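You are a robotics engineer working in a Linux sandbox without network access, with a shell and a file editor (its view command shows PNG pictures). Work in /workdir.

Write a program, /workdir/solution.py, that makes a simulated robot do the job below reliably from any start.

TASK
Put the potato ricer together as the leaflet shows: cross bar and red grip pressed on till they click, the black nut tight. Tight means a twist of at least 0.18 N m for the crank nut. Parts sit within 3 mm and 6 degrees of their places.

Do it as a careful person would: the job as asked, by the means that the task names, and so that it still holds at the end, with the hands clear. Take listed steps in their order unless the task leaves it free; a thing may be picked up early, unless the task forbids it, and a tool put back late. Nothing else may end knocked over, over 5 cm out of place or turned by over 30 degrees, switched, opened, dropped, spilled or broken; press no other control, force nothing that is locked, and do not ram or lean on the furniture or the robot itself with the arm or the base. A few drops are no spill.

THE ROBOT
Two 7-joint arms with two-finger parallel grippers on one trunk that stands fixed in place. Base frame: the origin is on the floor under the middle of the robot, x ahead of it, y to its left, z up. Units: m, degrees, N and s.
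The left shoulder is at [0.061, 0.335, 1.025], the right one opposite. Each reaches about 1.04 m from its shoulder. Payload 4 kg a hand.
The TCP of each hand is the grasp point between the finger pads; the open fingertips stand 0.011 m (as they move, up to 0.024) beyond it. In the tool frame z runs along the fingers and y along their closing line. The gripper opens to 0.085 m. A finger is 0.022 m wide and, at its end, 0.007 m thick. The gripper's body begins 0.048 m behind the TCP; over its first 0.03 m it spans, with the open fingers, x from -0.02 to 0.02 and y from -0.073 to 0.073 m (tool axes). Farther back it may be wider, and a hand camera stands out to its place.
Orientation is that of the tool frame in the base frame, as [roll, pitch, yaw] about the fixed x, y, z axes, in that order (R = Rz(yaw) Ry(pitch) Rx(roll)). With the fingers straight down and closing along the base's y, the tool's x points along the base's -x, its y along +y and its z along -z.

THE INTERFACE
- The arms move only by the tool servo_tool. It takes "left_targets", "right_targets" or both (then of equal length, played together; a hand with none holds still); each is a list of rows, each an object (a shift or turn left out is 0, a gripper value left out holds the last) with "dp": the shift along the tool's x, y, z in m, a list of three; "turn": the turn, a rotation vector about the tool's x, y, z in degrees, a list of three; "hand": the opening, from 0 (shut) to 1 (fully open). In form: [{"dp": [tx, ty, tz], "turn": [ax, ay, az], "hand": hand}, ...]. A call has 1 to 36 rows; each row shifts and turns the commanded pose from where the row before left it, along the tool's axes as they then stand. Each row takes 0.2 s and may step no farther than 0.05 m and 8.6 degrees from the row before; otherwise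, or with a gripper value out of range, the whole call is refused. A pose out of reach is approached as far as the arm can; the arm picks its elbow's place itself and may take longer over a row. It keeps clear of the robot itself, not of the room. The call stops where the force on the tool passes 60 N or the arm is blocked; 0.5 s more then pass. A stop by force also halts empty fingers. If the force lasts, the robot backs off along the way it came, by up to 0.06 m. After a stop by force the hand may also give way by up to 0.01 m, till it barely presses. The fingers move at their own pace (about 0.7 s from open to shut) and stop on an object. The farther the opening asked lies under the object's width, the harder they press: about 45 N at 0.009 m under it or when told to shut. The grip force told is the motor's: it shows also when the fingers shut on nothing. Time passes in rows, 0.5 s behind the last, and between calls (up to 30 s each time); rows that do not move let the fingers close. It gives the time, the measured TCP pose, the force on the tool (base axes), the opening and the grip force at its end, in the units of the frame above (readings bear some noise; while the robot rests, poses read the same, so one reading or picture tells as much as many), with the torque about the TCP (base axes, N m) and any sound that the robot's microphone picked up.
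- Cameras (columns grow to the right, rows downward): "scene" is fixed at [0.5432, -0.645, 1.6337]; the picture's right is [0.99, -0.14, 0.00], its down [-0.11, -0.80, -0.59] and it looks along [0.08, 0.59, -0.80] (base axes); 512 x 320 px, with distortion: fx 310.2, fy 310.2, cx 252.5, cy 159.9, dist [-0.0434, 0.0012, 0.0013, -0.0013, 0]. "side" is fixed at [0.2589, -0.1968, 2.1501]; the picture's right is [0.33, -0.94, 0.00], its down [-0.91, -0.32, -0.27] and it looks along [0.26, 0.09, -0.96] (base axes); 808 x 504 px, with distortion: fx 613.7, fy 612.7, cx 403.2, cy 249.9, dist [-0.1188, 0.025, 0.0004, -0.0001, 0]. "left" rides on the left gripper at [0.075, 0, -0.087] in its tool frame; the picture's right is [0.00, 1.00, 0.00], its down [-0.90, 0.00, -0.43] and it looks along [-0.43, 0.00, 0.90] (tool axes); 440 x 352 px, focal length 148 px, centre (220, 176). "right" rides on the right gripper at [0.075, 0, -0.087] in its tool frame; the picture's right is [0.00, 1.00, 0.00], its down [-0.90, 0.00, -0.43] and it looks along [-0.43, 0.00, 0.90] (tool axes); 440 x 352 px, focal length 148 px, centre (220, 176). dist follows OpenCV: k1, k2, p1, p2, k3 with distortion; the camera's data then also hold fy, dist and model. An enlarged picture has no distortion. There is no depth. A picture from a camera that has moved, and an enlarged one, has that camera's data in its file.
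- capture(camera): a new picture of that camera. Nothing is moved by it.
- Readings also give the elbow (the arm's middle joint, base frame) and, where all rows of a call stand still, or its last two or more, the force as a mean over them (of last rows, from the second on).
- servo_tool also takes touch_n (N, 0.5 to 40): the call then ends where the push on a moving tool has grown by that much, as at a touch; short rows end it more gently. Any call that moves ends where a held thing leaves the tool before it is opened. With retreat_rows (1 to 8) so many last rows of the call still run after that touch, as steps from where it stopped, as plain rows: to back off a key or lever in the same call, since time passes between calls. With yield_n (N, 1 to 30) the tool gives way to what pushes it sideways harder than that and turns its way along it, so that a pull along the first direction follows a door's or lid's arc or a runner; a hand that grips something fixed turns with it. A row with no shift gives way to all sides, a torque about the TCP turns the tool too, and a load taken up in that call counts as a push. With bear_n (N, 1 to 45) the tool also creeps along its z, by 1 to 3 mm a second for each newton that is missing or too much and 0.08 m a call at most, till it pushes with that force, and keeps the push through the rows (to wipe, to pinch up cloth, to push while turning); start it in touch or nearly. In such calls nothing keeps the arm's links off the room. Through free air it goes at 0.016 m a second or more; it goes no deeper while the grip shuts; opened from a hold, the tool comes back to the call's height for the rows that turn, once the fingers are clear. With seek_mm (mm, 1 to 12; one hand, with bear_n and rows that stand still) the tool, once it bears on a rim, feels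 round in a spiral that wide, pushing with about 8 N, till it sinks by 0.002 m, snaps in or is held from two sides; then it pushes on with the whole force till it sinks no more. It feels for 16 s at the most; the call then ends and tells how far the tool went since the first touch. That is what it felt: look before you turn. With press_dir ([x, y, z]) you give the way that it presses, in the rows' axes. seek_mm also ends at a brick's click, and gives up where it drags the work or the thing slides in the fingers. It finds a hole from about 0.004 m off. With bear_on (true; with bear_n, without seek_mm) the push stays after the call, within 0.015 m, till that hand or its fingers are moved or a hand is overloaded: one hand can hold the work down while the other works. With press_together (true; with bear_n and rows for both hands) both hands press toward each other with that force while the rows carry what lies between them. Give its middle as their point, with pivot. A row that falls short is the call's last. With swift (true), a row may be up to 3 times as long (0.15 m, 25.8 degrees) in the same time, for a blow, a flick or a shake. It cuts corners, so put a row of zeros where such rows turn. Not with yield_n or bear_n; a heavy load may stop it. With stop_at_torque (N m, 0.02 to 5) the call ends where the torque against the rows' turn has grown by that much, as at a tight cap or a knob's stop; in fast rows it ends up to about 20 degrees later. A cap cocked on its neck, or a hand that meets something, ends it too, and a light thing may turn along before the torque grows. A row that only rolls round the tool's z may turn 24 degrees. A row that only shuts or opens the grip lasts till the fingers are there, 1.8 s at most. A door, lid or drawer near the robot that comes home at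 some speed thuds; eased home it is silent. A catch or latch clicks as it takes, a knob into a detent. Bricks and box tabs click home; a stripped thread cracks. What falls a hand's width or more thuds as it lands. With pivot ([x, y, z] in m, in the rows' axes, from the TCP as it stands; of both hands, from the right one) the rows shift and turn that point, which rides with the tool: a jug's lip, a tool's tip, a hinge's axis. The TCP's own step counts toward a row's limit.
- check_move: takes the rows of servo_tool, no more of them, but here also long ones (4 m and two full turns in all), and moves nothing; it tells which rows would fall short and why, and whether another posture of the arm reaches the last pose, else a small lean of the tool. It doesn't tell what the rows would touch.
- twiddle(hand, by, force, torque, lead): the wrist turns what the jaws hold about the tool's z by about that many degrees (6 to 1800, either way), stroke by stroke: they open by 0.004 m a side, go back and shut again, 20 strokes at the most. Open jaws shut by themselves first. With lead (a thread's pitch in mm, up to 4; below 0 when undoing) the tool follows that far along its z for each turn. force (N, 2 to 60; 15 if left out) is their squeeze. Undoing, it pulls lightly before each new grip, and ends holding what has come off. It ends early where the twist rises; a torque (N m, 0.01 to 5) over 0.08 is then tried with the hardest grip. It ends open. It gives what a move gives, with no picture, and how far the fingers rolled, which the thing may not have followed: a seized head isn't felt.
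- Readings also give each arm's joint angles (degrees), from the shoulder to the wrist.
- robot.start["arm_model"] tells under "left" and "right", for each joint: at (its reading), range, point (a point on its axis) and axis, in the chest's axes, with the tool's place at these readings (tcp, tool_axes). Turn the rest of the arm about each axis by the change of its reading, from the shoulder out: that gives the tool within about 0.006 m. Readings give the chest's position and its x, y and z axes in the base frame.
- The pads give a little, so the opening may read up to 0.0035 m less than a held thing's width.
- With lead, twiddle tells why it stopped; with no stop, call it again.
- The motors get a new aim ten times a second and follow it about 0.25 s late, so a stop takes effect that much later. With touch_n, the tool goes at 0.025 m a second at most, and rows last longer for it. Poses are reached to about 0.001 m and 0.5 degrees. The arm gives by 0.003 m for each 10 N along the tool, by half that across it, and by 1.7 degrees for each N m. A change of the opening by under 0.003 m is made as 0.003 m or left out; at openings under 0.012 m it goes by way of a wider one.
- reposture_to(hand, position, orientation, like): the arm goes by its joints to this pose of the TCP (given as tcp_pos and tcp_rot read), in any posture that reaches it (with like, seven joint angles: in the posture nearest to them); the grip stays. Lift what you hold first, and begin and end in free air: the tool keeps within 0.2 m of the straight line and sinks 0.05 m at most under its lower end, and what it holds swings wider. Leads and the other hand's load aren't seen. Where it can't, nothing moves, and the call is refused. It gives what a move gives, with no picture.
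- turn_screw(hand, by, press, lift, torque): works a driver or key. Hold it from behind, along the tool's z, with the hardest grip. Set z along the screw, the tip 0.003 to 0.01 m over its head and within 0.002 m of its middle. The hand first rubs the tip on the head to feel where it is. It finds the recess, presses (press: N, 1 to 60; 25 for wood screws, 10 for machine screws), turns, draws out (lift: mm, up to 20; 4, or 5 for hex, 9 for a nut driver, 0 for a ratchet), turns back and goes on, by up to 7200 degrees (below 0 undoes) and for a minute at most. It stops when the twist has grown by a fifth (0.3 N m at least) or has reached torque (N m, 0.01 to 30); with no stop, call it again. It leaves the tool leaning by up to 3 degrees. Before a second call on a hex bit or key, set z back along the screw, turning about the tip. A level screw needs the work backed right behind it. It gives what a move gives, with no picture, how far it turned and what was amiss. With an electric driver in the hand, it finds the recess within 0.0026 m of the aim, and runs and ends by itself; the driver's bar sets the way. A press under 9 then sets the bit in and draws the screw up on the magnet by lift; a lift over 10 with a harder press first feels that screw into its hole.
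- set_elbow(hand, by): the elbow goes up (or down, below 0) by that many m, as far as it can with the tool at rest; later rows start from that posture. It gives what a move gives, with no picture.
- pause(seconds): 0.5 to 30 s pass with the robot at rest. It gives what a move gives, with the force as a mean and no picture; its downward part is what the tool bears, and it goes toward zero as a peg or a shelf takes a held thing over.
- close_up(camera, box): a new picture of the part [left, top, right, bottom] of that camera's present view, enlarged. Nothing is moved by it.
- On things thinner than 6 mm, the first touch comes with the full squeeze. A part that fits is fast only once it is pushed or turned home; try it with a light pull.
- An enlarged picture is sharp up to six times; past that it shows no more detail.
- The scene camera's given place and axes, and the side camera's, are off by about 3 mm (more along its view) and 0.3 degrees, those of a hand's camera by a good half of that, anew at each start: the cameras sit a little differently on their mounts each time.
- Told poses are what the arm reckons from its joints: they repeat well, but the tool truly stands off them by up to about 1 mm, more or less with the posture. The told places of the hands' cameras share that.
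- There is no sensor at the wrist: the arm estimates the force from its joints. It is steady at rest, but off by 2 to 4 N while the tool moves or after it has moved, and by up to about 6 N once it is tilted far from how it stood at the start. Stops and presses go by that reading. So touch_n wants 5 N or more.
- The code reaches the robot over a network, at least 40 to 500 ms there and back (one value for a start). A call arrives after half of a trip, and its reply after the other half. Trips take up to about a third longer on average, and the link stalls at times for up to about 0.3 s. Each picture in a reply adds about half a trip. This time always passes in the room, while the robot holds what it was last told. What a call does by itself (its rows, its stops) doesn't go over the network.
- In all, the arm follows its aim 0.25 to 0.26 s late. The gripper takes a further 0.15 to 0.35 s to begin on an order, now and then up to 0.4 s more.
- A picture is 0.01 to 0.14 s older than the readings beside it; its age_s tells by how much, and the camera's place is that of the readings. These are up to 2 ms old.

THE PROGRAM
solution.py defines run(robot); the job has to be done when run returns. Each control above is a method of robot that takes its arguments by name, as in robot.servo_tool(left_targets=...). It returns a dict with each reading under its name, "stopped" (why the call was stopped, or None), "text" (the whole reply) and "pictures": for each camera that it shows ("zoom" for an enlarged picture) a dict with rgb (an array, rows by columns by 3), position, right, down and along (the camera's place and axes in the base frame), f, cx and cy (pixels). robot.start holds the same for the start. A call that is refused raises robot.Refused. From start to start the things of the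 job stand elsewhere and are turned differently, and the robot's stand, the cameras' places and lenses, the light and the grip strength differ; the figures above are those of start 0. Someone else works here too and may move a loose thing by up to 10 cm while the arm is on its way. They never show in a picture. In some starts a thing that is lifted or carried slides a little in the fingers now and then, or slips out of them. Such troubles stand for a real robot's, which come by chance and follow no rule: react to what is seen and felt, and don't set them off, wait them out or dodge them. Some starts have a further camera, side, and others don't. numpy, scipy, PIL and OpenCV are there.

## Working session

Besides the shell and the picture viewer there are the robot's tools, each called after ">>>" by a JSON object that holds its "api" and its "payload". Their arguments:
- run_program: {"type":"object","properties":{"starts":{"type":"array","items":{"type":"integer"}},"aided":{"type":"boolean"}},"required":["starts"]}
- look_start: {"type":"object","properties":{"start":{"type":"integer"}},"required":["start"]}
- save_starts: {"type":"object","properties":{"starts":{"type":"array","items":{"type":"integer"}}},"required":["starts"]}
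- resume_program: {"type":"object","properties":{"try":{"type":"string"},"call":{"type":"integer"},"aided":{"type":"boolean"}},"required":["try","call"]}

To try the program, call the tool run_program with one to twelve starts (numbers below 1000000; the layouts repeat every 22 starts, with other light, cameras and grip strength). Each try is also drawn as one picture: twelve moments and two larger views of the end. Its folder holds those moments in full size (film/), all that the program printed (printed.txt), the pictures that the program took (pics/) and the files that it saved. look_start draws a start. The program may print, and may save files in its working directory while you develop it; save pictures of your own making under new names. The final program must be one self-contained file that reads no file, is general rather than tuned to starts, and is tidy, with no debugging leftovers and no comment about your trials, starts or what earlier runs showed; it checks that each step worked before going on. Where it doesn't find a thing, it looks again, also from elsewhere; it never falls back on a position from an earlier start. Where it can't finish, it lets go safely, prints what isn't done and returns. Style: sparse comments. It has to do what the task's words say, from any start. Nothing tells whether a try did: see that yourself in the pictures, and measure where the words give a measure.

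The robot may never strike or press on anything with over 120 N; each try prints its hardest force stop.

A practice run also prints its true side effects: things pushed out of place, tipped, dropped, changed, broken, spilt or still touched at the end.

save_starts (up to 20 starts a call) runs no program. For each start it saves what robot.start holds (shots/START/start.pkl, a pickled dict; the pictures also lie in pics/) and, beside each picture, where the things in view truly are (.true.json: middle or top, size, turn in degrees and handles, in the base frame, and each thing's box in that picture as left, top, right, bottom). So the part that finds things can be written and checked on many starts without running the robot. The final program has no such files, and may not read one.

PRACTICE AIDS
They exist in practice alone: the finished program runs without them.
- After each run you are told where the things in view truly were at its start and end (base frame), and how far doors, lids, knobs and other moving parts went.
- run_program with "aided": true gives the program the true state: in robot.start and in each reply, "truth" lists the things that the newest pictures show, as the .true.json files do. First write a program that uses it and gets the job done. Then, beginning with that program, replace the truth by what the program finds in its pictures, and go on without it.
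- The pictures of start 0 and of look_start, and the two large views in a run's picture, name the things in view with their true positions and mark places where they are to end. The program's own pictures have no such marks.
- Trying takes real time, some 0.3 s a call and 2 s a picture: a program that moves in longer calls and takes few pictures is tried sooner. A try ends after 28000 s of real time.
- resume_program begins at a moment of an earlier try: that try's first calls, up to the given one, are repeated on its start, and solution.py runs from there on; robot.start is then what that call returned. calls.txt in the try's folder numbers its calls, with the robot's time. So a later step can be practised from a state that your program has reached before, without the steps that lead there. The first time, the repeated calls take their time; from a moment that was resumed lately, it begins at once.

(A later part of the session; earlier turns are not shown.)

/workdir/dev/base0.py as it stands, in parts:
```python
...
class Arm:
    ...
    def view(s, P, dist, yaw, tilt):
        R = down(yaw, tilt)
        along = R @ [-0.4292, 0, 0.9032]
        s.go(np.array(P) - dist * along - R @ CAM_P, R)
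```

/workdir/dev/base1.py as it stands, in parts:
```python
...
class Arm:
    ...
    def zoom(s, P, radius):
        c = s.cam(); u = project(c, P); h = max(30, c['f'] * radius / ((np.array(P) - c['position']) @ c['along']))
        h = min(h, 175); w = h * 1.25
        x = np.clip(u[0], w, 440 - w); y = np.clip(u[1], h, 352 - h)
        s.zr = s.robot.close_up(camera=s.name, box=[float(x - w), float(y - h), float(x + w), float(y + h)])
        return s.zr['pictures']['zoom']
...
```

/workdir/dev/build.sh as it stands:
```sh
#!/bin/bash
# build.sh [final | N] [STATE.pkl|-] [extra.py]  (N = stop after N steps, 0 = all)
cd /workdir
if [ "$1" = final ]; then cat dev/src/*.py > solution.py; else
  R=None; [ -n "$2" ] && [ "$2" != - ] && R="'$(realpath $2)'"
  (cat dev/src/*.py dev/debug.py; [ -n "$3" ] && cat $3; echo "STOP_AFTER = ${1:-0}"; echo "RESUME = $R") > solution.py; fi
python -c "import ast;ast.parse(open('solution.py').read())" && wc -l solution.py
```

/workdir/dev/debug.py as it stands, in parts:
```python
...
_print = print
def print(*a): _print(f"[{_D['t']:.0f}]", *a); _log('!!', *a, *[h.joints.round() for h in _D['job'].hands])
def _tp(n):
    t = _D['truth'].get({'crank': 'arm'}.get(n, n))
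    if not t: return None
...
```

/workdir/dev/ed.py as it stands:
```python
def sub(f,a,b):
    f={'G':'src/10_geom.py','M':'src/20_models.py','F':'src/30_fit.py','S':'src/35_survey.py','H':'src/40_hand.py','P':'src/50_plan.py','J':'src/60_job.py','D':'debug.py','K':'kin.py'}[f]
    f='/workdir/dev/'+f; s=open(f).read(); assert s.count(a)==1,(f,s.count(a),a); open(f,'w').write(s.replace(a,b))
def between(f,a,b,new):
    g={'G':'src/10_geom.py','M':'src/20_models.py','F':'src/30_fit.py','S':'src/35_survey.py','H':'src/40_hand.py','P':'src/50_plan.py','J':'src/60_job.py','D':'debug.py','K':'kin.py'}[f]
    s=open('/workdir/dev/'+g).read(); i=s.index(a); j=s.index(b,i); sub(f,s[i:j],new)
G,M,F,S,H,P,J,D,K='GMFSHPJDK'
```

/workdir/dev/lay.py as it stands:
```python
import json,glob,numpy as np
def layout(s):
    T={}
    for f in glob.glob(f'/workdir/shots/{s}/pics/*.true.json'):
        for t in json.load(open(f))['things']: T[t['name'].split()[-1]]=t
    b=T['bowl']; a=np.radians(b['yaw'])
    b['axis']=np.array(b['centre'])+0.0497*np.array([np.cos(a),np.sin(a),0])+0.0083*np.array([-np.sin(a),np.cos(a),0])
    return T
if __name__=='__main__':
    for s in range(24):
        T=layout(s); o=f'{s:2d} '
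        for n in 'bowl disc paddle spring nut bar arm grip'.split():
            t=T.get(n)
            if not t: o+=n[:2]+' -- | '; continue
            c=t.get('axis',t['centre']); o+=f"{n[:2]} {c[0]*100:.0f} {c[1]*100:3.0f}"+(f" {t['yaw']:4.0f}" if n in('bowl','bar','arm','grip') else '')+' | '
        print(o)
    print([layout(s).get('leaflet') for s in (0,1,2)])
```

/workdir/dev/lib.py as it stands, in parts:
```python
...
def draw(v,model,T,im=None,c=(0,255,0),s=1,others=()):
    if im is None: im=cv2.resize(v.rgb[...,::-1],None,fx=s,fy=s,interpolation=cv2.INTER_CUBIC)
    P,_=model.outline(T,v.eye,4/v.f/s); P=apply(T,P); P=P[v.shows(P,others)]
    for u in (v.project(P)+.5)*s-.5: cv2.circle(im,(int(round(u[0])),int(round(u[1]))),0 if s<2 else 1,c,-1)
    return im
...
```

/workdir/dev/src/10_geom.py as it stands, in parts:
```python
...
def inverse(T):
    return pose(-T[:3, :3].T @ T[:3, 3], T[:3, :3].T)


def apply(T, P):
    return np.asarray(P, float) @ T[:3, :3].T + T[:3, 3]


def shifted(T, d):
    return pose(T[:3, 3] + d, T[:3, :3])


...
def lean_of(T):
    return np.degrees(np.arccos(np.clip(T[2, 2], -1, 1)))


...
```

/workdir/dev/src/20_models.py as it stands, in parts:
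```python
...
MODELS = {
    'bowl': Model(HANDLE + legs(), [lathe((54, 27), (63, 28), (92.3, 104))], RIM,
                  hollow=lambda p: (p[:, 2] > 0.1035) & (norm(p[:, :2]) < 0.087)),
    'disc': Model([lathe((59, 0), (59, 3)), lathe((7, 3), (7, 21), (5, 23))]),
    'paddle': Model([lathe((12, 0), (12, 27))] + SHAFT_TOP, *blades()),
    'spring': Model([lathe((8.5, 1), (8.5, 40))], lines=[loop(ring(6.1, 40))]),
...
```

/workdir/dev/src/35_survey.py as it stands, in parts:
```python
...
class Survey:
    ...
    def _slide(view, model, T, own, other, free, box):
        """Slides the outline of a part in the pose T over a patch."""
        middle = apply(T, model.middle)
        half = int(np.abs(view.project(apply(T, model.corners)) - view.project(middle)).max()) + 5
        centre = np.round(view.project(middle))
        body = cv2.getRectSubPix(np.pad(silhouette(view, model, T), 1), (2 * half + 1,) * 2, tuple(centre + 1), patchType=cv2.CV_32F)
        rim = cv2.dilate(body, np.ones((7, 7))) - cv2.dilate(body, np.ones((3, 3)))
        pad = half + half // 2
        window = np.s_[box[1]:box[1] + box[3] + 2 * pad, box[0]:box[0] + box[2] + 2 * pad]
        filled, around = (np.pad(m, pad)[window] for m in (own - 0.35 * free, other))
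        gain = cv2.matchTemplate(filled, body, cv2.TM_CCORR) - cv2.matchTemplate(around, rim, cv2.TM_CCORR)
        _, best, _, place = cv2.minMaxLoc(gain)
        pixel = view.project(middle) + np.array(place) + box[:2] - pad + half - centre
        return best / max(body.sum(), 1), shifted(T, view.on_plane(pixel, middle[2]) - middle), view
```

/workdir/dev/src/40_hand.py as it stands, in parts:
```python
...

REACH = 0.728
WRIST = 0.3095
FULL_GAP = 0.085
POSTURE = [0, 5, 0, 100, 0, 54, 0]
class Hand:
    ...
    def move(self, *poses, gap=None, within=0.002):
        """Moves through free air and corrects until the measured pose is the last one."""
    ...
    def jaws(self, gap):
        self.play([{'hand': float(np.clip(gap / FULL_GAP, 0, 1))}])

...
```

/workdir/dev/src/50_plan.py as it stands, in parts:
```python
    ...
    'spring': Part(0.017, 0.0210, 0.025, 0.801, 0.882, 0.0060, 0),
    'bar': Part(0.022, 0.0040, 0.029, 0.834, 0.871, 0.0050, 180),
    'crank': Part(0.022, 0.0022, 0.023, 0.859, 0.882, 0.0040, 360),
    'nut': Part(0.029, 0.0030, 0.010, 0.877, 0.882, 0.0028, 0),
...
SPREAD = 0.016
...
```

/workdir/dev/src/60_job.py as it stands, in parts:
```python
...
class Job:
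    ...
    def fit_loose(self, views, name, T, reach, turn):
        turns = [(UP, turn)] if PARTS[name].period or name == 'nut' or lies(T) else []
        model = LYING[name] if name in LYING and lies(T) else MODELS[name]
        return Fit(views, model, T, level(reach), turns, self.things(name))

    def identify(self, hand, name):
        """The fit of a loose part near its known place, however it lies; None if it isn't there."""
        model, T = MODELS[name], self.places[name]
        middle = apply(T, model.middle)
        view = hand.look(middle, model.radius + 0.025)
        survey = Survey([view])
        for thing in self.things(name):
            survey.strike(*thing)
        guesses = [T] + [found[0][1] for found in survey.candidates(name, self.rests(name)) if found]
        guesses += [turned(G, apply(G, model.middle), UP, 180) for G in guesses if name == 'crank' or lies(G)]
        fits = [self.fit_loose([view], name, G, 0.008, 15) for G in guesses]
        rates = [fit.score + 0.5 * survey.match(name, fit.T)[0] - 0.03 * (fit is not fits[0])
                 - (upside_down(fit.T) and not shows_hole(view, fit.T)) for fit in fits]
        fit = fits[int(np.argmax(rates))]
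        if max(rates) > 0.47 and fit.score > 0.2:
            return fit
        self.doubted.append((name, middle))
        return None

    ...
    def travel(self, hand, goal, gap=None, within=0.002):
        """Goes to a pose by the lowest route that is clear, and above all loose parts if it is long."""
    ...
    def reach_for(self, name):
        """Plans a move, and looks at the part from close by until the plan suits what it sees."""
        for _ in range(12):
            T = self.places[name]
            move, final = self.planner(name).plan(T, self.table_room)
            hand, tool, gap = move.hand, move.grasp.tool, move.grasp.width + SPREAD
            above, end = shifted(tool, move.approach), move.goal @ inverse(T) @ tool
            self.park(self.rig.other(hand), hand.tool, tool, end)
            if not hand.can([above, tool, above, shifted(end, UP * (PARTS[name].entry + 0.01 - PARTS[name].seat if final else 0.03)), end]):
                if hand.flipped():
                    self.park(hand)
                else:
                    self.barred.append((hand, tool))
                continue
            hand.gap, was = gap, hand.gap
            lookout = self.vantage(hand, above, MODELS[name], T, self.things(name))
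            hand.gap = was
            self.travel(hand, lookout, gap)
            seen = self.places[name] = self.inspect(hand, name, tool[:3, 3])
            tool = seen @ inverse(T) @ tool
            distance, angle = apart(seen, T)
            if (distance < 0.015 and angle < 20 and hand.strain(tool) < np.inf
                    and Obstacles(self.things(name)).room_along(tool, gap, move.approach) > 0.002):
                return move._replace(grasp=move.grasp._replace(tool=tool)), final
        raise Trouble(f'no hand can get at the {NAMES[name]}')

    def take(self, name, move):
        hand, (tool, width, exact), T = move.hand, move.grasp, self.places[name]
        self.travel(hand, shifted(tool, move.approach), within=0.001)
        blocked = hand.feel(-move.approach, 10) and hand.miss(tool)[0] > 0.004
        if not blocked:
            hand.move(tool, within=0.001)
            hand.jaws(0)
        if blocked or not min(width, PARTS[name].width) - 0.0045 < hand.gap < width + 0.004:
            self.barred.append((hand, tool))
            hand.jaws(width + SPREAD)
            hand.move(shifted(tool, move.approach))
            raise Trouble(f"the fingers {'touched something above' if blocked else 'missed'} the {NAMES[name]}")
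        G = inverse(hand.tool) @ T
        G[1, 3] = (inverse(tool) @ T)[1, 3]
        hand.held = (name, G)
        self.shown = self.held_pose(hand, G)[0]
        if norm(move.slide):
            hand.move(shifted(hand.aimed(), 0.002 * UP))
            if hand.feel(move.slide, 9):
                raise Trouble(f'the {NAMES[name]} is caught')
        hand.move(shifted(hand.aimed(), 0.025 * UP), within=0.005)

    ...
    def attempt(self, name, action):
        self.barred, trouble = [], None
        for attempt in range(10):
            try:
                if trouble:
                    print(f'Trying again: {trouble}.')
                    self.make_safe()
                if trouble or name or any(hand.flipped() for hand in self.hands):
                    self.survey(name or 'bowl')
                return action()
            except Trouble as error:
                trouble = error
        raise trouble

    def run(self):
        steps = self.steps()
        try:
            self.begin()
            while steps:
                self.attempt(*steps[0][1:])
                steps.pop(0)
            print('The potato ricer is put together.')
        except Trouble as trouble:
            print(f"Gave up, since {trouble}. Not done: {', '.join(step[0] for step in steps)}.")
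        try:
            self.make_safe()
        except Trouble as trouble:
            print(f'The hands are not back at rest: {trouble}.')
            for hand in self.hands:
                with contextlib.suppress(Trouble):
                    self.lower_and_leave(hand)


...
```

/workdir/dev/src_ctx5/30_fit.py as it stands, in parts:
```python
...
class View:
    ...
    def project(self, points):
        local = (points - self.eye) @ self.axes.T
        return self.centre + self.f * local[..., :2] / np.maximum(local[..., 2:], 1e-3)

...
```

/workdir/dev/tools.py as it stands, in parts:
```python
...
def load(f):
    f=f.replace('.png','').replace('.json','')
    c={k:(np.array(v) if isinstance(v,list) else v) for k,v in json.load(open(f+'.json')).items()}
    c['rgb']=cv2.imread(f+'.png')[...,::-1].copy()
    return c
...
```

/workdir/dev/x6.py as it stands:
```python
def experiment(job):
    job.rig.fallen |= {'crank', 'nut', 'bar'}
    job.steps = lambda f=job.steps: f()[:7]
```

```bash
cd /workdir; grep -v "truth\|aligned" runs/043_start1/log.txt | sed -n '/STEP 2/,$p' | cut -c1-250 | grep -v "^\S* survey" | head -130
```

```text
[275|75] STEP 2 spring
[279|82]   ident right spring [(0.37), (0.36), (0.36), (0.36)] 0.37 seen 1.00 err [ 3.4 -2.9  0.8] yaw -90.0 tilt 89.0/90 z [0.737, 0.759]
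[279|82] plan spring left cost 8.4 stage [ 0.512 -0.141  0.767] [-0. 40.  0.] -> [ 0.56  -0.14   0.739] [-150.  -49.   -0.] slide [0. 0.]
[285|84]    cannot left [ 0.5441 -0.1492  0.7719] [-150.  -49.   -0.]
[285|84] plan spring left cost 8.9 stage [ 0.516 -0.141  0.768] [-180.  -30.    0.] -> [ 0.56  -0.14   0.739] [-45.  59.   0.] slide [0. 0.]
[293|88]   ident left spring [(0.41), (0.41), (0.36), (0.35)] 0.41 seen 1.00 err [-0.5 -0.1  0.8] yaw 88.6 tilt 89.0/90 z [0.737, 0.759]
[293|89]   inspect spring 0.37 seen 1.00 err [-0.6  0.   0.8] yaw 88.6 tilt 89.0/90 z [0.737, 0.759]
[293|89] plan spring right cost 7.5 stage [ 0.529 -0.138  0.768] [ -1. -30.   0.] -> [ 0.56  -0.14   0.739] [-15.  59.   0.] slide [0. 0.]
[306|94]   ident right spring [(0.34), (0.34), (0.3), (0.3)] 0.34 seen 1.00 err [-3.4 -1.1  0.8] yaw -90.6 tilt 89.0/90 z [0.737, 0.759]
[306|95]   inspect spring 0.3 seen 1.00 err [-3.2 -1.1  0.8] yaw -90.7 tilt 89.0/90 z [0.737, 0.759]
[306|95] plan spring left cost 8.9 stage [ 0.509 -0.139  0.768] [179. -30.   0.] -> [ 0.56  -0.14   0.739] [-45.  59.   0.] slide [0. 0.]
[318|100]   ident left spring [(0.37), (0.37), (0.36), (0.35)] 0.35 seen 1.00 err [-1.2 -0.1  0.8] yaw -89.3 tilt 89.0/90 z [0.737, 0.759]
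[318|101]   inspect spring 0.33 seen 1.00 err [-1.2 -0.1  0.8] yaw -90.3 tilt 89.0/90 z [0.737, 0.759]
[326|107]   held spring 0.40 gain 0.10 gap 0.0172 d [-1.5 -0.3  0.9] rot 3.1 | nominal err [-1.2  0.2  0.8] yaw -90.3 tilt 89.0/90 z [0.737, 0.759]
[332|110]   held spring 0.45 gain 0.13 gap 0.0172 d [-1.9 -0.8  0.9] rot 6.3 | nominal err [-0.1 -0.   1.6] yaw -18.0 tilt 0.1/179 z [0.758, 0.799]
[335|112]    feel True f [-2.6  1.3  0.1] h -59.4
[338|114] plan spring left cost 0.1 FINAL [ 0.559 -0.139  0.786] [-45.  10.   0.] -> [0.651 0.068 0.801] [-30.  10.   0.] slide [0. 0.]
[340|117]   ident left spring [(0.32), (0.32)] 0.32 seen 1.00 err [ 0.   1.  -1.5] yaw -18.0 tilt 0.0/176 z [0.74, 0.782]
[340|118]   inspect spring 0.31 seen 1.00 err [-0.1  0.9 -1.5] yaw -18.0 tilt 0.0/176 z [0.74, 0.782]
[348|123]   held spring 0.41 gain 0.11 gap 0.0172 d [-1.6  0.3 -0.5] rot -2.1 | nominal err [ 0.4 -0.5 -1.5] yaw -18.0 tilt 0.0/180 z [0.74, 0.781]
[353|126]   bowl moved 2.8 score 0.46 err [-1.7  1.7] yaw -0.5 tilt 0.0/0 z [0.74, 0.844]
[353|127]   sight paddle 0.26 seen 1.00 d [-0.1  0. ] err [-0.7  1.6  0.5] yaw -179.1 tilt 0.0/0 z [0.773, 0.882]
[353|128]   held spring 0.41 gain 0.00 gap 0.0172 d [-1.9  0.4 -0.2] rot -2.1 | nominal err [ 0.5  0.  -0.7] yaw -18.2 tilt 0.2/180 z [0.895, 0.937]
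[360|133]    feel True f [-1.2  0.3  1.2] h 66.2
[382|134]    * the left tool went since the first touch: [0.0003, -0.003, -0.0003]
[382|134]    bear 10 {'seek_mm': 3} f [1.8 2.3 5.6] h -1.5
[382|135]   held spring 0.34 gain 0.02 gap 0.0172 d [-1.9  0.3 -1.1] rot -4.0 | nominal err [ 0.7  0.5 -2. ] yaw -18.1 tilt 0.3/180 z [0.801, 0.842]
[383|136]    bear 8 {} f [0.5 3.  7.8] h -1.6
[388|141] STEP 3 bar
[392|148]   ident left bar [(0.69), (0.68), (0.42), (0.38)] 0.68 seen 1.00 err [-0.6  1.2  0. ] yaw -179.6 tilt 0.0/0 z [0.74, 0.764]
[392|148] plan bar left cost 1.3 FINAL [0.545 0.298 0.768] [-77.  -0.   0.] -> [0.651 0.066 0.834] [-95.  -0.   0.] slide [0. 0.]
[399|151]   ident left bar [(0.71), (0.53), (0.32), (0.3)] 0.71 seen 0.94 err [-0.3  1.   0. ] yaw -179.6 tilt 0.0/0 z [0.74, 0.764]
[399|152]   inspect bar 0.59 seen 0.58 err [-0.1  0.3  0. ] yaw -179.7 tilt 0.0/0 z [0.74, 0.764]
[408|158]   held bar 0.64 gain 0.07 gap 0.022 d [-1.4 -0.2  1.7] rot 0.9 | nominal err [-0.2  0.3 -0. ] yaw -179.7 tilt 0.0/0 z [0.74, 0.764]
[412|161]   bowl moved 3.0 score 0.42 err [ 0.4 -0.2] yaw -0.2 tilt 0.0/0 z [0.74, 0.844]
[412|162]   sight paddle 0.27 seen 1.00 d [-0.1  0.8] err [0.3 1.4 0.5] yaw 172.3 tilt 0.0/0 z [0.773, 0.882]
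[412|163]   held bar 0.50 gain 0.01 gap 0.022 d [-1.6 -0.   1.9] rot 0.8 | nominal err [0.6 0.4 0.2] yaw -179.5 tilt 0.2/0 z [0.883, 0.908]
[420|168]    feel True f [1.  1.1 2.4] h 0.3
[420|169]   held bar 0.46 gain 0.03 gap 0.0216 d [-1.3  0.   1.3] rot 2.1 | nominal err [ 0.6 -0.1  0.3] yaw -180.0 tilt 0.1/0 z [0.834, 0.858]
[422|170]    bear 18 {} f [-1.6  3.1 16.2] h -0.1
[427|175] STEP 4 None
[434|182]    feel True f [-1.5  0.6  1.6] [0.6505 0.0692 0.8825]
[436|183]    * heard: snap
[436|183]    bear 22 {} f [-7.5  4.6 20. ] [0.6512 0.0695 0.881 ]
[440|188] STEP 5 crank
[443|194]   ident left crank [(0.5), (0.5), (0.36), (0.35)] 0.50 seen 1.00 err [-2.6  0.6 -0.4] yaw 0.3 tilt 90.0/90 z [0.738, 0.762]
[443|194] plan crank left cost 8.2 stage [0.645 0.455 0.768] [-57. -30.   0.] -> [0.63  0.423 0.74 ] [62. 60.  0.] slide [0. 0.]
[452|198]   ident left crank [(0.51), (0.34), (0.24), (0.24)] 0.51 seen 1.00 err [-0.5  1.9 -0.4] yaw 0.6 tilt 90.0/90 z [0.738, 0.762]
[452|199]   inspect crank 0.51 seen 1.00 err [-0.4  2.  -0.4] yaw 0.6 tilt 90.0/90 z [0.738, 0.762]
[463|206] !! Trying again: the left hand fell short of its pose. [ 8. 69. 23. 48.  4. 80. 59.] [  8.   4.  13. 100.  -3.  54.   5.]
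[470|214]   ident left crank [(0.52), (0.52), (0.37), (0.34)] 0.52 seen 1.00 err [-1.8 -0.1 -0.4] yaw 0.7 tilt 90.0/90 z [0.738, 0.762]
[470|214] plan crank left cost 8.2 stage [0.646 0.456 0.768] [-56. -30.   0.] -> [0.63  0.423 0.74 ] [62. 60. -0.] slide [0. 0.]
[478|217]   ident left crank [(0.51), (0.4), (0.31), (0.27)] 0.51 seen 1.00 err [-0.1  1.6 -0.4] yaw 0.9 tilt 90.0/90 z [0.738, 0.762]
[478|218]   inspect crank 0.5 seen 1.00 err [ 0.   1.4 -0.4] yaw 0.7 tilt 90.0/90 z [0.738, 0.762]
[489|225] !! Trying again: the left hand fell short of its pose. [ 7. 70. 20. 47.  7. 81. 58.] [  8.   4.  12. 100.  -3.  54.   5.]
[495|233]   ident left crank [(0.51), (0.51), (0.37), (0.34)] 0.51 seen 1.00 err [ 0.3  0.9 -0.4] yaw 0.8 tilt 90.0/90 z [0.738, 0.762]
[495|233] plan crank left cost 8.2 stage [0.647 0.457 0.768] [-56. -30.   0.] -> [0.63  0.423 0.74 ] [62. 60. -0.] slide [0. 0.]
[503|236]   ident left crank [(0.52), (0.41), (0.34), (0.29)] 0.52 seen 1.00 err [ 0.9  1.7 -0.4] yaw 1.0 tilt 90.0/90 z [0.738, 0.762]
[503|237]   inspect crank 0.53 seen 1.00 err [ 1.   1.6 -0.4] yaw 1.0 tilt 90.0/90 z [0.738, 0.762]
[516|245] !! Trying again: the left hand fell short of its pose. [ 6. 69. 16. 48. 10. 80. 55.] [  8.   4.  12. 100.  -3.  54.   5.]
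[522|253]   ident left crank [(0.51), (0.51), (0.37), (0.35)] 0.51 seen 1.00 err [-1.6 -0.5 -0.4] yaw 0.0 tilt 90.0/90 z [0.738, 0.762]
[522|253] plan crank left cost 8.2 stage [0.645 0.455 0.768] [-56. -30.   0.] -> [0.63  0.423 0.74 ] [62. 60.  0.] slide [0. 0.]
[530|256]   ident left crank [(0.52), (0.39), (0.33), (0.27)] 0.52 seen 1.00 err [ 0.1  2.1 -0.4] yaw 0.2 tilt 90.0/90 z [0.738, 0.762]
[530|257]   inspect crank 0.51 seen 1.00 err [ 0.2  1.9 -0.4] yaw 0.2 tilt 90.0/90 z [0.738, 0.762]
[540|264] !! Trying again: the left hand fell short of its pose. [ 4. 69. 13. 47. 13. 82. 54.] [  8.   4.  12. 100.  -3.  54.   5.]
[546|272]   ident left crank [(0.51), (0.51), (0.36), (0.34)] 0.51 seen 1.00 err [-2.1  0.1 -0.4] yaw 0.4 tilt 90.0/90 z [0.738, 0.762]
[546|272] plan crank left cost 8.2 stage [0.644 0.456 0.768] [-56. -30.   0.] -> [0.63  0.423 0.74 ] [62. 60.  0.] slide [0. 0.]
[555|276]   ident left crank [(0.52), (0.39), (0.32), (0.32)] 0.52 seen 1.00 err [ 0.1  2.3 -0.4] yaw 0.4 tilt 90.0/90 z [0.738, 0.762]
[555|277]   inspect crank 0.52 seen 1.00 err [ 0.   2.4 -0.4] yaw 0.4 tilt 90.0/90 z [0.738, 0.762]
[563|281]    feel True f [0.1 2.8 1.7] [0.6466 0.4578 0.7733]
[565|283] !! Trying again: the fingers touched something above the crank arm. [ 3. 66. 10. 48. 16. 84. 54.] [  8.   4.  12. 100.  -3.  54.   5.]
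[569|290]   ident left crank [(0.51), (0.51), (0.37), (0.35)] 0.51 seen 1.00 err [-2.6  0.1 -0.4] yaw 0.9 tilt 90.0/90 z [0.738, 0.762]
[569|290] plan crank left cost 9.9 stage [0.645 0.455 0.767] [-55. -40.   0.] -> [0.63  0.423 0.74 ] [62. 50.  0.] slide [0. 0.]
[578|293]   ident left crank [(0.51), (0.23), (0.13), (0.13)] 0.51 seen 1.00 err [-0.3  2.  -0.4] yaw 1.5 tilt 90.0/90 z [0.738, 0.762]
[578|294]   inspect crank 0.49 seen 0.92 err [-0.1  1.8 -0.4] yaw 1.7 tilt 90.0/90 z [0.738, 0.762]
[590|303]   held crank 0.34 gain 0.14 gap 0.0079 d [-1.9 -0.6  2.6] rot -0.0 | nominal err [-1.  -1.1 -0.4] yaw -1.3 tilt 90.0/90 z [0.738, 0.762]
[596|306]   held crank 0.36 gain 0.18 gap 0.0079 d [-4.  -0.6  4.1] rot -1.7 | nominal err [ 1.8 -0.5  2.4] yaw -1.1 tilt 0.1/1 z [0.756, 0.785]
[600|308]    feel True f [ 0.1  4.1 -0.1] h -120.0
[602|310] plan crank left cost 0.3 FINAL [0.63  0.423 0.766] [-30.  -0.   0.] -> [0.651 0.069 0.859] [-8. -0.  0.] slide [0. 0.]
[605|313]   ident left crank [(0.48), (0.48), (0.37), (0.37)] 0.48 seen 1.00 err [-1.1  1.6  0. ] yaw 0.1 tilt 0.0/0 z [0.74, 0.768]
[605|314]   inspect crank 0.45 seen 0.69 err [-1.2  1.7  0. ] yaw 0.1 tilt 0.0/0 z [0.74, 0.768]
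[616|320]   held crank 0.49 gain 0.04 gap 0.022 d [-0.5  0.1  1.7] rot -0.3 | nominal err [-1.1  0.8  0. ] yaw -0.9 tilt 0.0/0 z [0.74, 0.768]
[621|323]   bowl moved 1.3 score 0.48 err [-0.5  0.7] yaw 0.2 tilt 0.0/0 z [0.74, 0.844]
[621|324]   sight paddle 0.30 seen 1.00 d [ 0.  -0.7] err [-0.   0.5  0.5] yaw 179.5 tilt 0.0/1 z [0.772, 0.882]
[621|325]   held crank 0.50 gain 0.02 gap 0.022 d [-1.2 -0.   2.9] rot -0.0 | nominal err [-1.3  0.4 -0.1] yaw 0.1 tilt 0.2/0 z [0.893, 0.921]
[629|330]    feel True f [-2.3  0.7  0.9] h -0.6
[629|331]   held crank 0.43 gain 0.04 gap 0.022 d [-1.  -0.   2.6] rot -0.1 | nominal err [-1.5 -0.1 -0.5] yaw -0.7 tilt 0.1/0 z [0.859, 0.887]
[631|332]    bear 8 {} f [-3.8  1.7  7. ] h -0.6
[634|336] STEP 6 nut
[638|343]   ident right nut [(0.56), (0.55), (0.33), (0.33)] 0.56 seen 1.00 err [-0.1 -0.4  0. ] yaw -157.8 tilt 180.0/180 z [0.74, 0.758]
[638|343] plan nut right cost 18.3 stage [ 0.82  -0.312  0.768] [ 0. 52.  0.] -> [ 0.566 -0.106  0.755] [-44. -39.   2.] slide [0. 0.]
[646|346]   ident right nut [(0.5), (0.5), (0.5), (0.5)] 0.50 seen 1.00 err [0.  0.3 0. ] yaw -155.4 tilt 180.0/180 z [0.74, 0.758]
[646|347]   inspect nut 0.48 seen 1.00 err [0.  0.2 0. ] yaw -155.2 tilt 180.0/180 z [0.74, 0.758]
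[653|352]   held nut 0.22 gain 0.09 gap 0.0297 d [-1.  -0.   1.3] rot 7.6 | nominal err [ 0.   0.1 -0. ] yaw -154.2 tilt 180.0/180 z [0.74, 0.758]
[659|355]   held nut 0.21 gain 0.02 gap 0.0297 d [-1.1  0.4  1.7] rot 7.5 | nominal err [ 1.5 -1.2  0.8] yaw 96.0 tilt 88.8/89 z [0.755, 0.796]
[662|357]    feel True f [-1.   2.1  0.3] h -122.1
[664|359] plan nut left cost 9.3 stage [ 0.553 -0.093  0.775] [-45.  45.   0.] -> [ 0.58 -0.1   0.74] [-150.  -44.    0.] slide [0. 0.]
[674|365]   ident left nut [(0.5), (0.49), (0.36), (0.36)] 0.49 seen 1.00 err [-0.5 -0.3  1.2] yaw 95.7 tilt 89.0/88 z [0.735, 0.774]
[674|366]   inspect nut 0.48 seen 1.00 err [-0.5 -0.4  1.2] yaw 95.6 tilt 89.0/88 z [0.735, 0.774]
[681|371]   held nut 0.28 gain 0.04 gap 0.0299 d [-1.5 -0.1  2. ] rot 12.7 | nominal err [0.4 0.5 1.2] yaw 95.6 tilt 89.0/88 z [0.735, 0.774]
[687|374]   held nut 0.30 gain 0.01 gap 0.0299 d [-1.4 -0.   1.8] rot 13.2 | nominal err [-0.9 -0.7 -0.2] yaw 161.8 tilt 0.2/1 z [0.76, 0.779]
[690|376]    feel True f [-3.3  3.9 -1.9] h -131.9
[692|378] plan nut left cost 0.1 FINAL [ 0.579 -0.099  0.768] [-45.  10.   0.] -> [0.65  0.068 0.877] [-30.  10.   0.] slide [0. 0.]
[698|381]   ident left nut [(0.54), (0.54), (0.3), (0.3)] 0.54 seen 1.00 err [-0.7  1.1  0. ] yaw 163.3 tilt 0.0/0 z [0.74, 0.758]
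[698|382]   inspect nut 0.53 seen 1.00 err [-0.6  1.3  0. ] yaw 163.6 tilt 0.0/0 z [0.74, 0.758]
[707|389]   held nut 0.40 gain 0.19 gap 0.0299 d [-0.   0.   1.6] rot -0.1 | nominal err [-0.7  1.2 -0. ] yaw 163.6 tilt 0.0/0 z [0.74, 0.758]
[712|392]   bowl moved 2.2 score 0.46 err [-2.2  1.8] yaw -0.6 tilt 0.0/0 z [0.74, 0.844]
[712|393]   sight paddle 0.32 seen 0.40 d [0.5 0.2] err [-0.2  1.8  0.5] yaw 178.7 tilt 0.0/0 z [0.773, 0.882]
[712|394]   held nut 0.36 gain 0.00 gap 0.0299 d [-0.1 -0.   1.7] rot -0.4 | nominal err [-0.9  1.3 -0.1] yaw 164.0 tilt 0.0/0 z [0.895, 0.913]
[718|399]    feel False f [-1.6  2.3  5.8] h -0.8
[718|400]   held nut 0.34 gain 0.00 gap 0.0299 d [ 0.1 -0.1  1.6] rot -0.0 | nominal err [-1.2  0.8 -0.8] yaw 164.0 tilt 0.0/0 z [0.876, 0.895]
[720|401]    bear 8 {} f [-2.1  2.2  8.5] h -0.8
[724|405] !! The potato ricer is put together. [  9.  47. -32.  63.  25.  66.  -8.] [ 14.   4.  19. 101.  -4.  54.   6.]
[727|406] !! c-p 0 n-p 60 c-b -84 n [0.651 0.069] 0.877 tilt 5 clicks 1 twist 0 cpu 74 [-29.   6. -28.  99.   3.  54.  -0.] [ 14.   4.  19. 101.  -4.  54.   6.]
```

```bash
cd /workdir/dev; cat > e_tmp.py <<'E'
from ed import *
sub(P,"0.0022, 0.023,","0.0022, 0.026,")
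sub(P,"0.0040, 0.029,","0.0040, 0.031,")
sub(J,'''        self.travel(hand, shifted(tool, move.approach), within=0.001)
''','''        self.barred.append((hand, tool))
        self.travel(hand, shifted(tool, move.approach), within=0.001)
''')
sub(J,'''            self.barred.append((hand, tool))
            hand.jaws(width + SPREAD)
''','''            hand.jaws(width + SPREAD)
''')
sub(J,'''        G = inverse(hand.tool) @ T
''','''        self.barred.pop()
        G = inverse(hand.tool) @ T
''')
sub(J,'''        fits = [self.fit_loose([view], name, G, 0.008, 15) for G in guesses]
''','''        fits = [self.fit_loose([view], name, G, 0.008, 15) for G in guesses if name != 'spring' or G[:3, 2] @ T[:3, 2] > -0.1]
''')
E
python e_tmp.py; cd ..; dev/build.sh 0 shots/12/start.pkl dev/x6.py; grep DROPPED runs/041_start12/log.txt | cut -c1-120
```

```text
1990 solution.py
[34|27] DROPPED crank from 0.154 moved [-0.099 -0.01 ] tilt 16 z [0.74, 0.792] yaw 25.0
[64|51] DROPPED bar from 0.142 moved [0.028 0.022] tilt 90 z [0.74, 0.762] yaw 146.0
[86|72] DROPPED nut from 0.154 moved [ 0.099 -0.182] tilt 180 z [0.74, 0.758] yaw -72.0
[109|93] DROPPED disc from 0.125 moved [-0.013  0.004] tilt 0 z [0.74, 0.763] yaw 87.0
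[137|118] DROPPED spring from 0.155 moved [0.027 0.16 ] tilt 90 z [0.736, 0.76] yaw -132.0
[165|140] DROPPED paddle from 0.166 moved [-0.015 -0.113] tilt 114 z [0.68, 0.849] yaw -119.0
[206|170] DROPPED crank from 0.154 moved [-0.027 -0.032] tilt 0 z [0.74, 0.768] yaw 33.0
[231|193] DROPPED disc from 0.126 moved [ 0.014 -0.004] tilt 0 z [0.74, 0.763] yaw 89.0
[242|203] DROPPED trouble spring the spring is not where it was
[371|283] DROPPED paddle from 0.167 moved [ 0.002 -0.003] tilt 0 z [0.74, 0.849] yaw -97.0
[413|312] DROPPED crank from 0.155 moved [-0.008  0.065] tilt 90 z [-0.002, 0.022] yaw 78.0
[441|336] DROPPED disc from 0.126 moved [-0.014  0.001] tilt 0 z [0.74, 0.763] yaw 94.0
[467|357] DROPPED paddle from 0.165 moved [-0.041  0.017] tilt 0 z [0.74, 0.849] yaw -178.0
```

>>> {"api": "resume_program", "payload": {"try": "041_start12", "call": 118, "aided": true}}

```text
start 12: the program did not end by itself; ended at 347 s after 151 calls; force stops 0; side effects: ricer bridge was dropped, not set down; ricer crank was dropped, not set down; ricer disc was dropped, not set down; picture: runs/044_start12/film.png
truly, at the start (base frame, m): ricer bowl middle [0.648, 0.05, 0.792], turned -90.0 degrees; sieve disc middle [0.626, -0.217, 0.751], turned 86.0 degrees; pressing paddle middle [0.779, -0.28, 0.794], turned 102.0 degrees; coil spring middle [0.846, -0.397, 0.76], turned -133.0 degrees; crank arm middle [0.726, 0.275, 0.754], turned 11.0 degrees; cross bar middle [0.616, 0.33, 0.752], turned 107.0 degrees; crank nut middle [0.62, -0.382, 0.749], turned 132.0 degrees; crank grip middle [0.776, 0.396, 0.753], turned 153.0 degrees
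truly, at the end (base frame, m): ricer bowl middle [0.648, 0.05, 0.792], turned -90.0 degrees; sieve disc middle [0.657, 0.0, 0.781], turned 102.0 degrees; pressing paddle middle [0.657, -0.001, 0.827], turned 151.0 degrees; coil spring middle [0.656, -0.001, 0.821], turned 6.0 degrees; crank arm middle [0.594, 0.277, 0.754], turned 59.0 degrees; cross bar middle [0.649, 0.355, 0.751], turned 146.0 degrees; crank nut middle [0.718, -0.564, 0.749], turned -72.0 degrees; crank grip middle [0.776, 0.396, 0.753], turned 153.0 degrees; potato ricer leaflet middle [0.944, 0.062, 0.873], turned -77.0 degrees
```

```bash
cd /workdir; tail -25 runs/044_start12/log.txt | cut -c1-330; cat runs/044_start12/printed.txt | tail; tail -3 runs/044_start12/calls.txt; free -m; dmesg 2>/dev/null | tail -3
```

```text
[257|93]   held spring 0.43 gain 0.13 gap 0.0172 d [-0.4  0.1 -3.7] rot -11.3 | nominal err [1.5 1.4 0.8] yaw -91.0 tilt 88.8/90 z [0.757, 0.78]
[260|95]    feel True f [ 3.2 -0.2  0.9] h -49.5
[263|97] plan spring right cost 7.9 stage [ 0.626 -0.334  0.768] [ 45. -30.   0.] -> [ 0.6   -0.36   0.739] [30. 59.  0.] slide [0. 0.]
[266|100]   ident right spring [(0.3), (0.3), (0.19)] 0.30 seen 1.00 err [ 1.  -0.5  0.8] yaw -89.9 tilt 89.0/90 z [0.736, 0.76]
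[266|101]   inspect spring 0.29 seen 1.00 err [ 0.9 -0.5  0.8] yaw -89.5 tilt 89.0/90 z [0.736, 0.76]
[275|109]   held spring 0.38 gain 0.10 gap 0.0172 d [-1.3 -0.   0.1] rot 1.7 | nominal err [0.6 0.7 0.8] yaw -89.5 tilt 89.0/90 z [0.736, 0.76]
[280|112]   held spring 0.43 gain 0.07 gap 0.0172 d [-2.  -0.1  2.5] rot 5.9 | nominal err [ 0.6 -0.4  0.5] yaw -125.8 tilt 0.2/179 z [0.758, 0.8]
[284|114]    feel True f [2.4 2.  1.8] h -61.7
[286|116] plan spring right cost 0.1 FINAL [ 0.599 -0.36   0.786] [ 0. 10.  0.] -> [ 0.657 -0.001  0.801] [30. 10.  0.] slide [0. 0.]
[290|119]   ident right spring [(0.31), (0.31), (0.13), (0.12)] 0.31 seen 1.00 err [-2.4 -0.1 -1.5] yaw -126.0 tilt 0.0/175 z [0.74, 0.783]
[290|120]   inspect spring 0.29 seen 1.00 err [-2.  -0.4 -1.5] yaw -126.0 tilt 0.0/175 z [0.74, 0.783]
[296|125]   held spring 0.37 gain 0.11 gap 0.0172 d [-0.8  0.5  0.1] rot -2.1 | nominal err [ 0.   0.9 -1.5] yaw -126.0 tilt 0.0/180 z [0.74, 0.781]
[303|129]   bowl moved 0.9 score 0.50 err [-1.4 -1.3] yaw -0.1 tilt 0.0/0 z [0.74, 0.844]
[303|130]   sight paddle 0.25 seen 1.00 d [-0.2  0.2] err [-0.9 -0.5  0.5] yaw 1.7 tilt 0.0/0 z [0.773, 0.882]
[303|131]   held spring 0.39 gain 0.02 gap 0.0172 d [-1.3  0.5 -0.3] rot -3.4 | nominal err [-1.   0.7 -0.4] yaw -126.0 tilt 0.2/180 z [0.894, 0.935]
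[305|132]    aligned [ 0.21 -0.35  0.1 ] 0.20deg
[310|133]    feel True f [-0.1 -0.1  1.9] h -1.0
[310|134]   held spring 0.31 gain -0.00 gap 0.0172 d [-1.4  0.3  0.3] rot -2.0 | nominal err [-0.6  0.1 -1.5] yaw -125.9 tilt 0.2/180 z [0.801, 0.842]
[312|135]    bear 8 {} f [-2.2 -1.   8.3] h -1.0
[317|139] STEP 3 bar
[335|142]   * repostured right [  69.   18.   94.  102.  149.  -62. -147.] [  3.   4.   7. 100.  -2.  54.   4.] ((0.0010049875621120888), (0.4000000000000005))
[335|146] truth {'arm': ([0.594, 0.277, 0.754], 59.0, 0), 'bar': ([0.649, 0.355, 0.751], 146.0, 90), 'nut': ([0.718, -0.564, 0.749], -72.0, 180), 'grip': ([0.776, 0.396, 0.753], 153.0, 85)}
[335|146] survey 4 {'bowl': ([0.655, -0.001], -90, 0), 'bar': ([0.655, 0.365], -34, 90), 'crank': ([0.575, 0.247], 60, 0), 'grip': ([0.791, 0.388], -20, 83), 'nut': ([0.716, -0.562], 3, 0)}
[335|147]   ident left bar [(0.52), (0.52), (0.5), (0.5)] 0.50 seen 1.00 err [0.7 1.5 0. ] yaw -179.6 tilt 90.0/90 z [0.74, 0.762]
[335|147] plan bar left cost 10.1 stage [0.637 0.337 0.768] [-124.  -30.   -0.] -> [0.64 0.44 0.74] [60. 60.  0.] slide [0. 0.]
267 341.0 s check_move
268 346.3 s servo_tool
269 346.5 s close_up
               total        used        free      shared  buff/cache   available
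Mem:            3984         230        3851          13          53        3753
Swap:              0           0           0
```

```bash
cd /workdir/dev; ls ../runs/044_start12/pics | tail -2; cat > t_m.py <<'E'
import resource; resource.setrlimit(resource.RLIMIT_AS,(3<<30,3<<30))
from lib import *
import types
v=View(load(sorted(glob.glob('../runs/044_start12/pics/*zoom.png'))[-1])); print(v.eye,v.f)
d=pickle.load(open(sorted(glob.glob('../runs/044_start12/dbg*ident_bar.pkl'))[-1],'rb'))
j=Job.__new__(Job); j.places=dict(d['places']); j.places['bar']=d['T']; j.hands=[]; j.leaflet=None; j.doubted=[]; j.rig=types.SimpleNamespace(fallen={'bar'})
cv2.imwrite('m.png',draw(v,MODELS['bar'],d['T']))
t0=time.time(); f=j.identify(types.SimpleNamespace(look=lambda *a:v),'bar'); print(f.score,lean_of(f.T),time.time()-t0,resource.getrusage(0).ru_maxrss/1000)
E
timeout 300 python t_m.py 2>&1 | tail -8
```

```text
308_zoom.json
308_zoom.png
  File "/workdir/dev/src/35_survey.py", line 133, in <genexpr>
    found.append(max((self._slide(view, model, T, own, other, free, stats[k]) for T in poses), key=lambda f: f[0]))
                      ~~~~~~~~~~~^^^^^^^^^^^^^^^^^^^^^^^^^^^^^^^^^^^^^^^^^^^^
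  File "/workdir/dev/src/35_survey.py", line 156, in _slide
    rim = cv2.dilate(body, np.ones((7, 7))) - cv2.dilate(body, np.ones((3, 3)))
                                              ~~~~~~~~~~^^^^^^^^^^^^^^^^^^^^^^^
cv2.error: OpenCV(4.12.0) /io/opencv/modules/core/src/alloc.cpp:73: error: (-4:Insufficient memory) Failed to allocate 1199236900 bytes in function 'OutOfMemoryError'
```

View /workdir/dev/m.png

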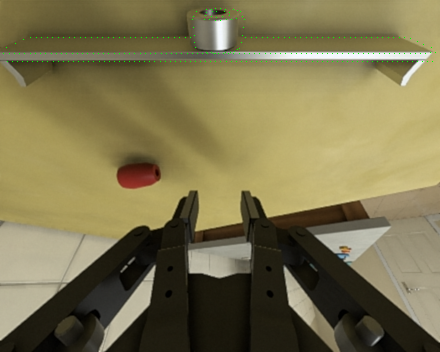

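```bash
cd /workdir/dev; cat > e_tmp.py <<'E'
from ed import *
sub(S,"half = int(np.abs(view.project(apply(T, model.corners)) - view.project(middle)).max()) + 5",
 "half = min(int(np.abs(view.project(apply(T, model.corners)) - view.project(middle)).max()) + 5, 260)")
sub(H,'''

REACH = 0.728''','''

# The libraries raise the others at a picture that shows too little to work on.
SETBACKS = (Trouble, ValueError, RuntimeError, cv2.error)
REACH = 0.728''')
sub(J,"            except Trouble as error:","            except SETBACKS as error:")
sub(J,'''        except Trouble as trouble:
            print(f"Gave up''','''        except SETBACKS as trouble:
            print(f"Gave up''')
sub(J,'''        except Trouble as trouble:
            print(f'The hands''','''        except SETBACKS as trouble:
            print(f'The hands''')
sub(D,'''def print(*a): _print''','''def print(*a):
    if 'Trying' in str(a[0]) and not isinstance(_sys._getframe(1).f_locals.get('trouble'), Trouble): _tb.print_exception(_sys._getframe(1).f_locals.get('trouble'), file=_LOG)
    _print''')
E
python e_tmp.py; timeout 300 python t_m.py 2>&1 | tail -3; cd ..;  dev/build.sh 0 shots/12/start.pkl dev/x6.py; sed -i 's/f()\[:7\]/f()[:6]/' dev/x6.py; grep -n "STEP 3" runs/044_start12/log.txt
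```

```text
[0.6355 0.3357 0.842 ] 148.2
0.600737988948822 89.99999999999999 3.993992805480957 157.688
1994 solution.py
60:[317|139] STEP 3 bar
```

```bash
cd /workdir; dev/build.sh 7 runs/044_start12/state_3_139.pkl dev/x6.py
```

```text
1994 solution.py
```

>>> {"api": "resume_program", "payload": {"try": "044_start12", "call": 257, "aided": true}}

```text
start 12: the program ran to its end; ended at 591 s after 196 calls; force stops 0; side effects: ricer bridge was dropped, not set down; ricer crank was dropped, not set down; ricer disc was dropped, not set down; picture: runs/045_start12/film.png
truly, at the start (base frame, m): ricer bowl middle [0.648, 0.05, 0.792], turned -90.0 degrees; sieve disc middle [0.626, -0.217, 0.751], turned 86.0 degrees; pressing paddle middle [0.779, -0.28, 0.794], turned 102.0 degrees; coil spring middle [0.846, -0.397, 0.76], turned -133.0 degrees; crank arm middle [0.726, 0.275, 0.754], turned 11.0 degrees; cross bar middle [0.616, 0.33, 0.752], turned 107.0 degrees; crank nut middle [0.62, -0.382, 0.749], turned 132.0 degrees; crank grip middle [0.776, 0.396, 0.753], turned 153.0 degrees
truly, at the end (base frame, m): ricer bowl middle [0.648, 0.05, 0.792], turned -90.0 degrees; sieve disc middle [0.658, 0.0, 0.781], turned 102.0 degrees; pressing paddle middle [0.658, 0.0, 0.827], turned 148.0 degrees; coil spring middle [0.657, 0.0, 0.822], turned 103.0 degrees; crank arm middle [0.687, -0.019, 0.87], turned -31.0 degrees; cross bar middle [0.657, 0.0, 0.845], turned -89.0 degrees; crank nut middle [0.658, 0.0, 0.886], turned -163.0 degrees; crank grip middle [0.776, 0.396, 0.753], turned 153.0 degrees
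[319] Trying again: the right hand fell short of its pose.
[356] Trying again: the fingers touched something above the cross bar.
[380] Trying again: the fingers missed the cross bar.
[588] The potato ricer is put together.
[591] c-p 1 n-p 49 c-b 59 n [0.658 0.   ] 0.877 tilt 5 clicks 1 twist 0 cpu 44
```

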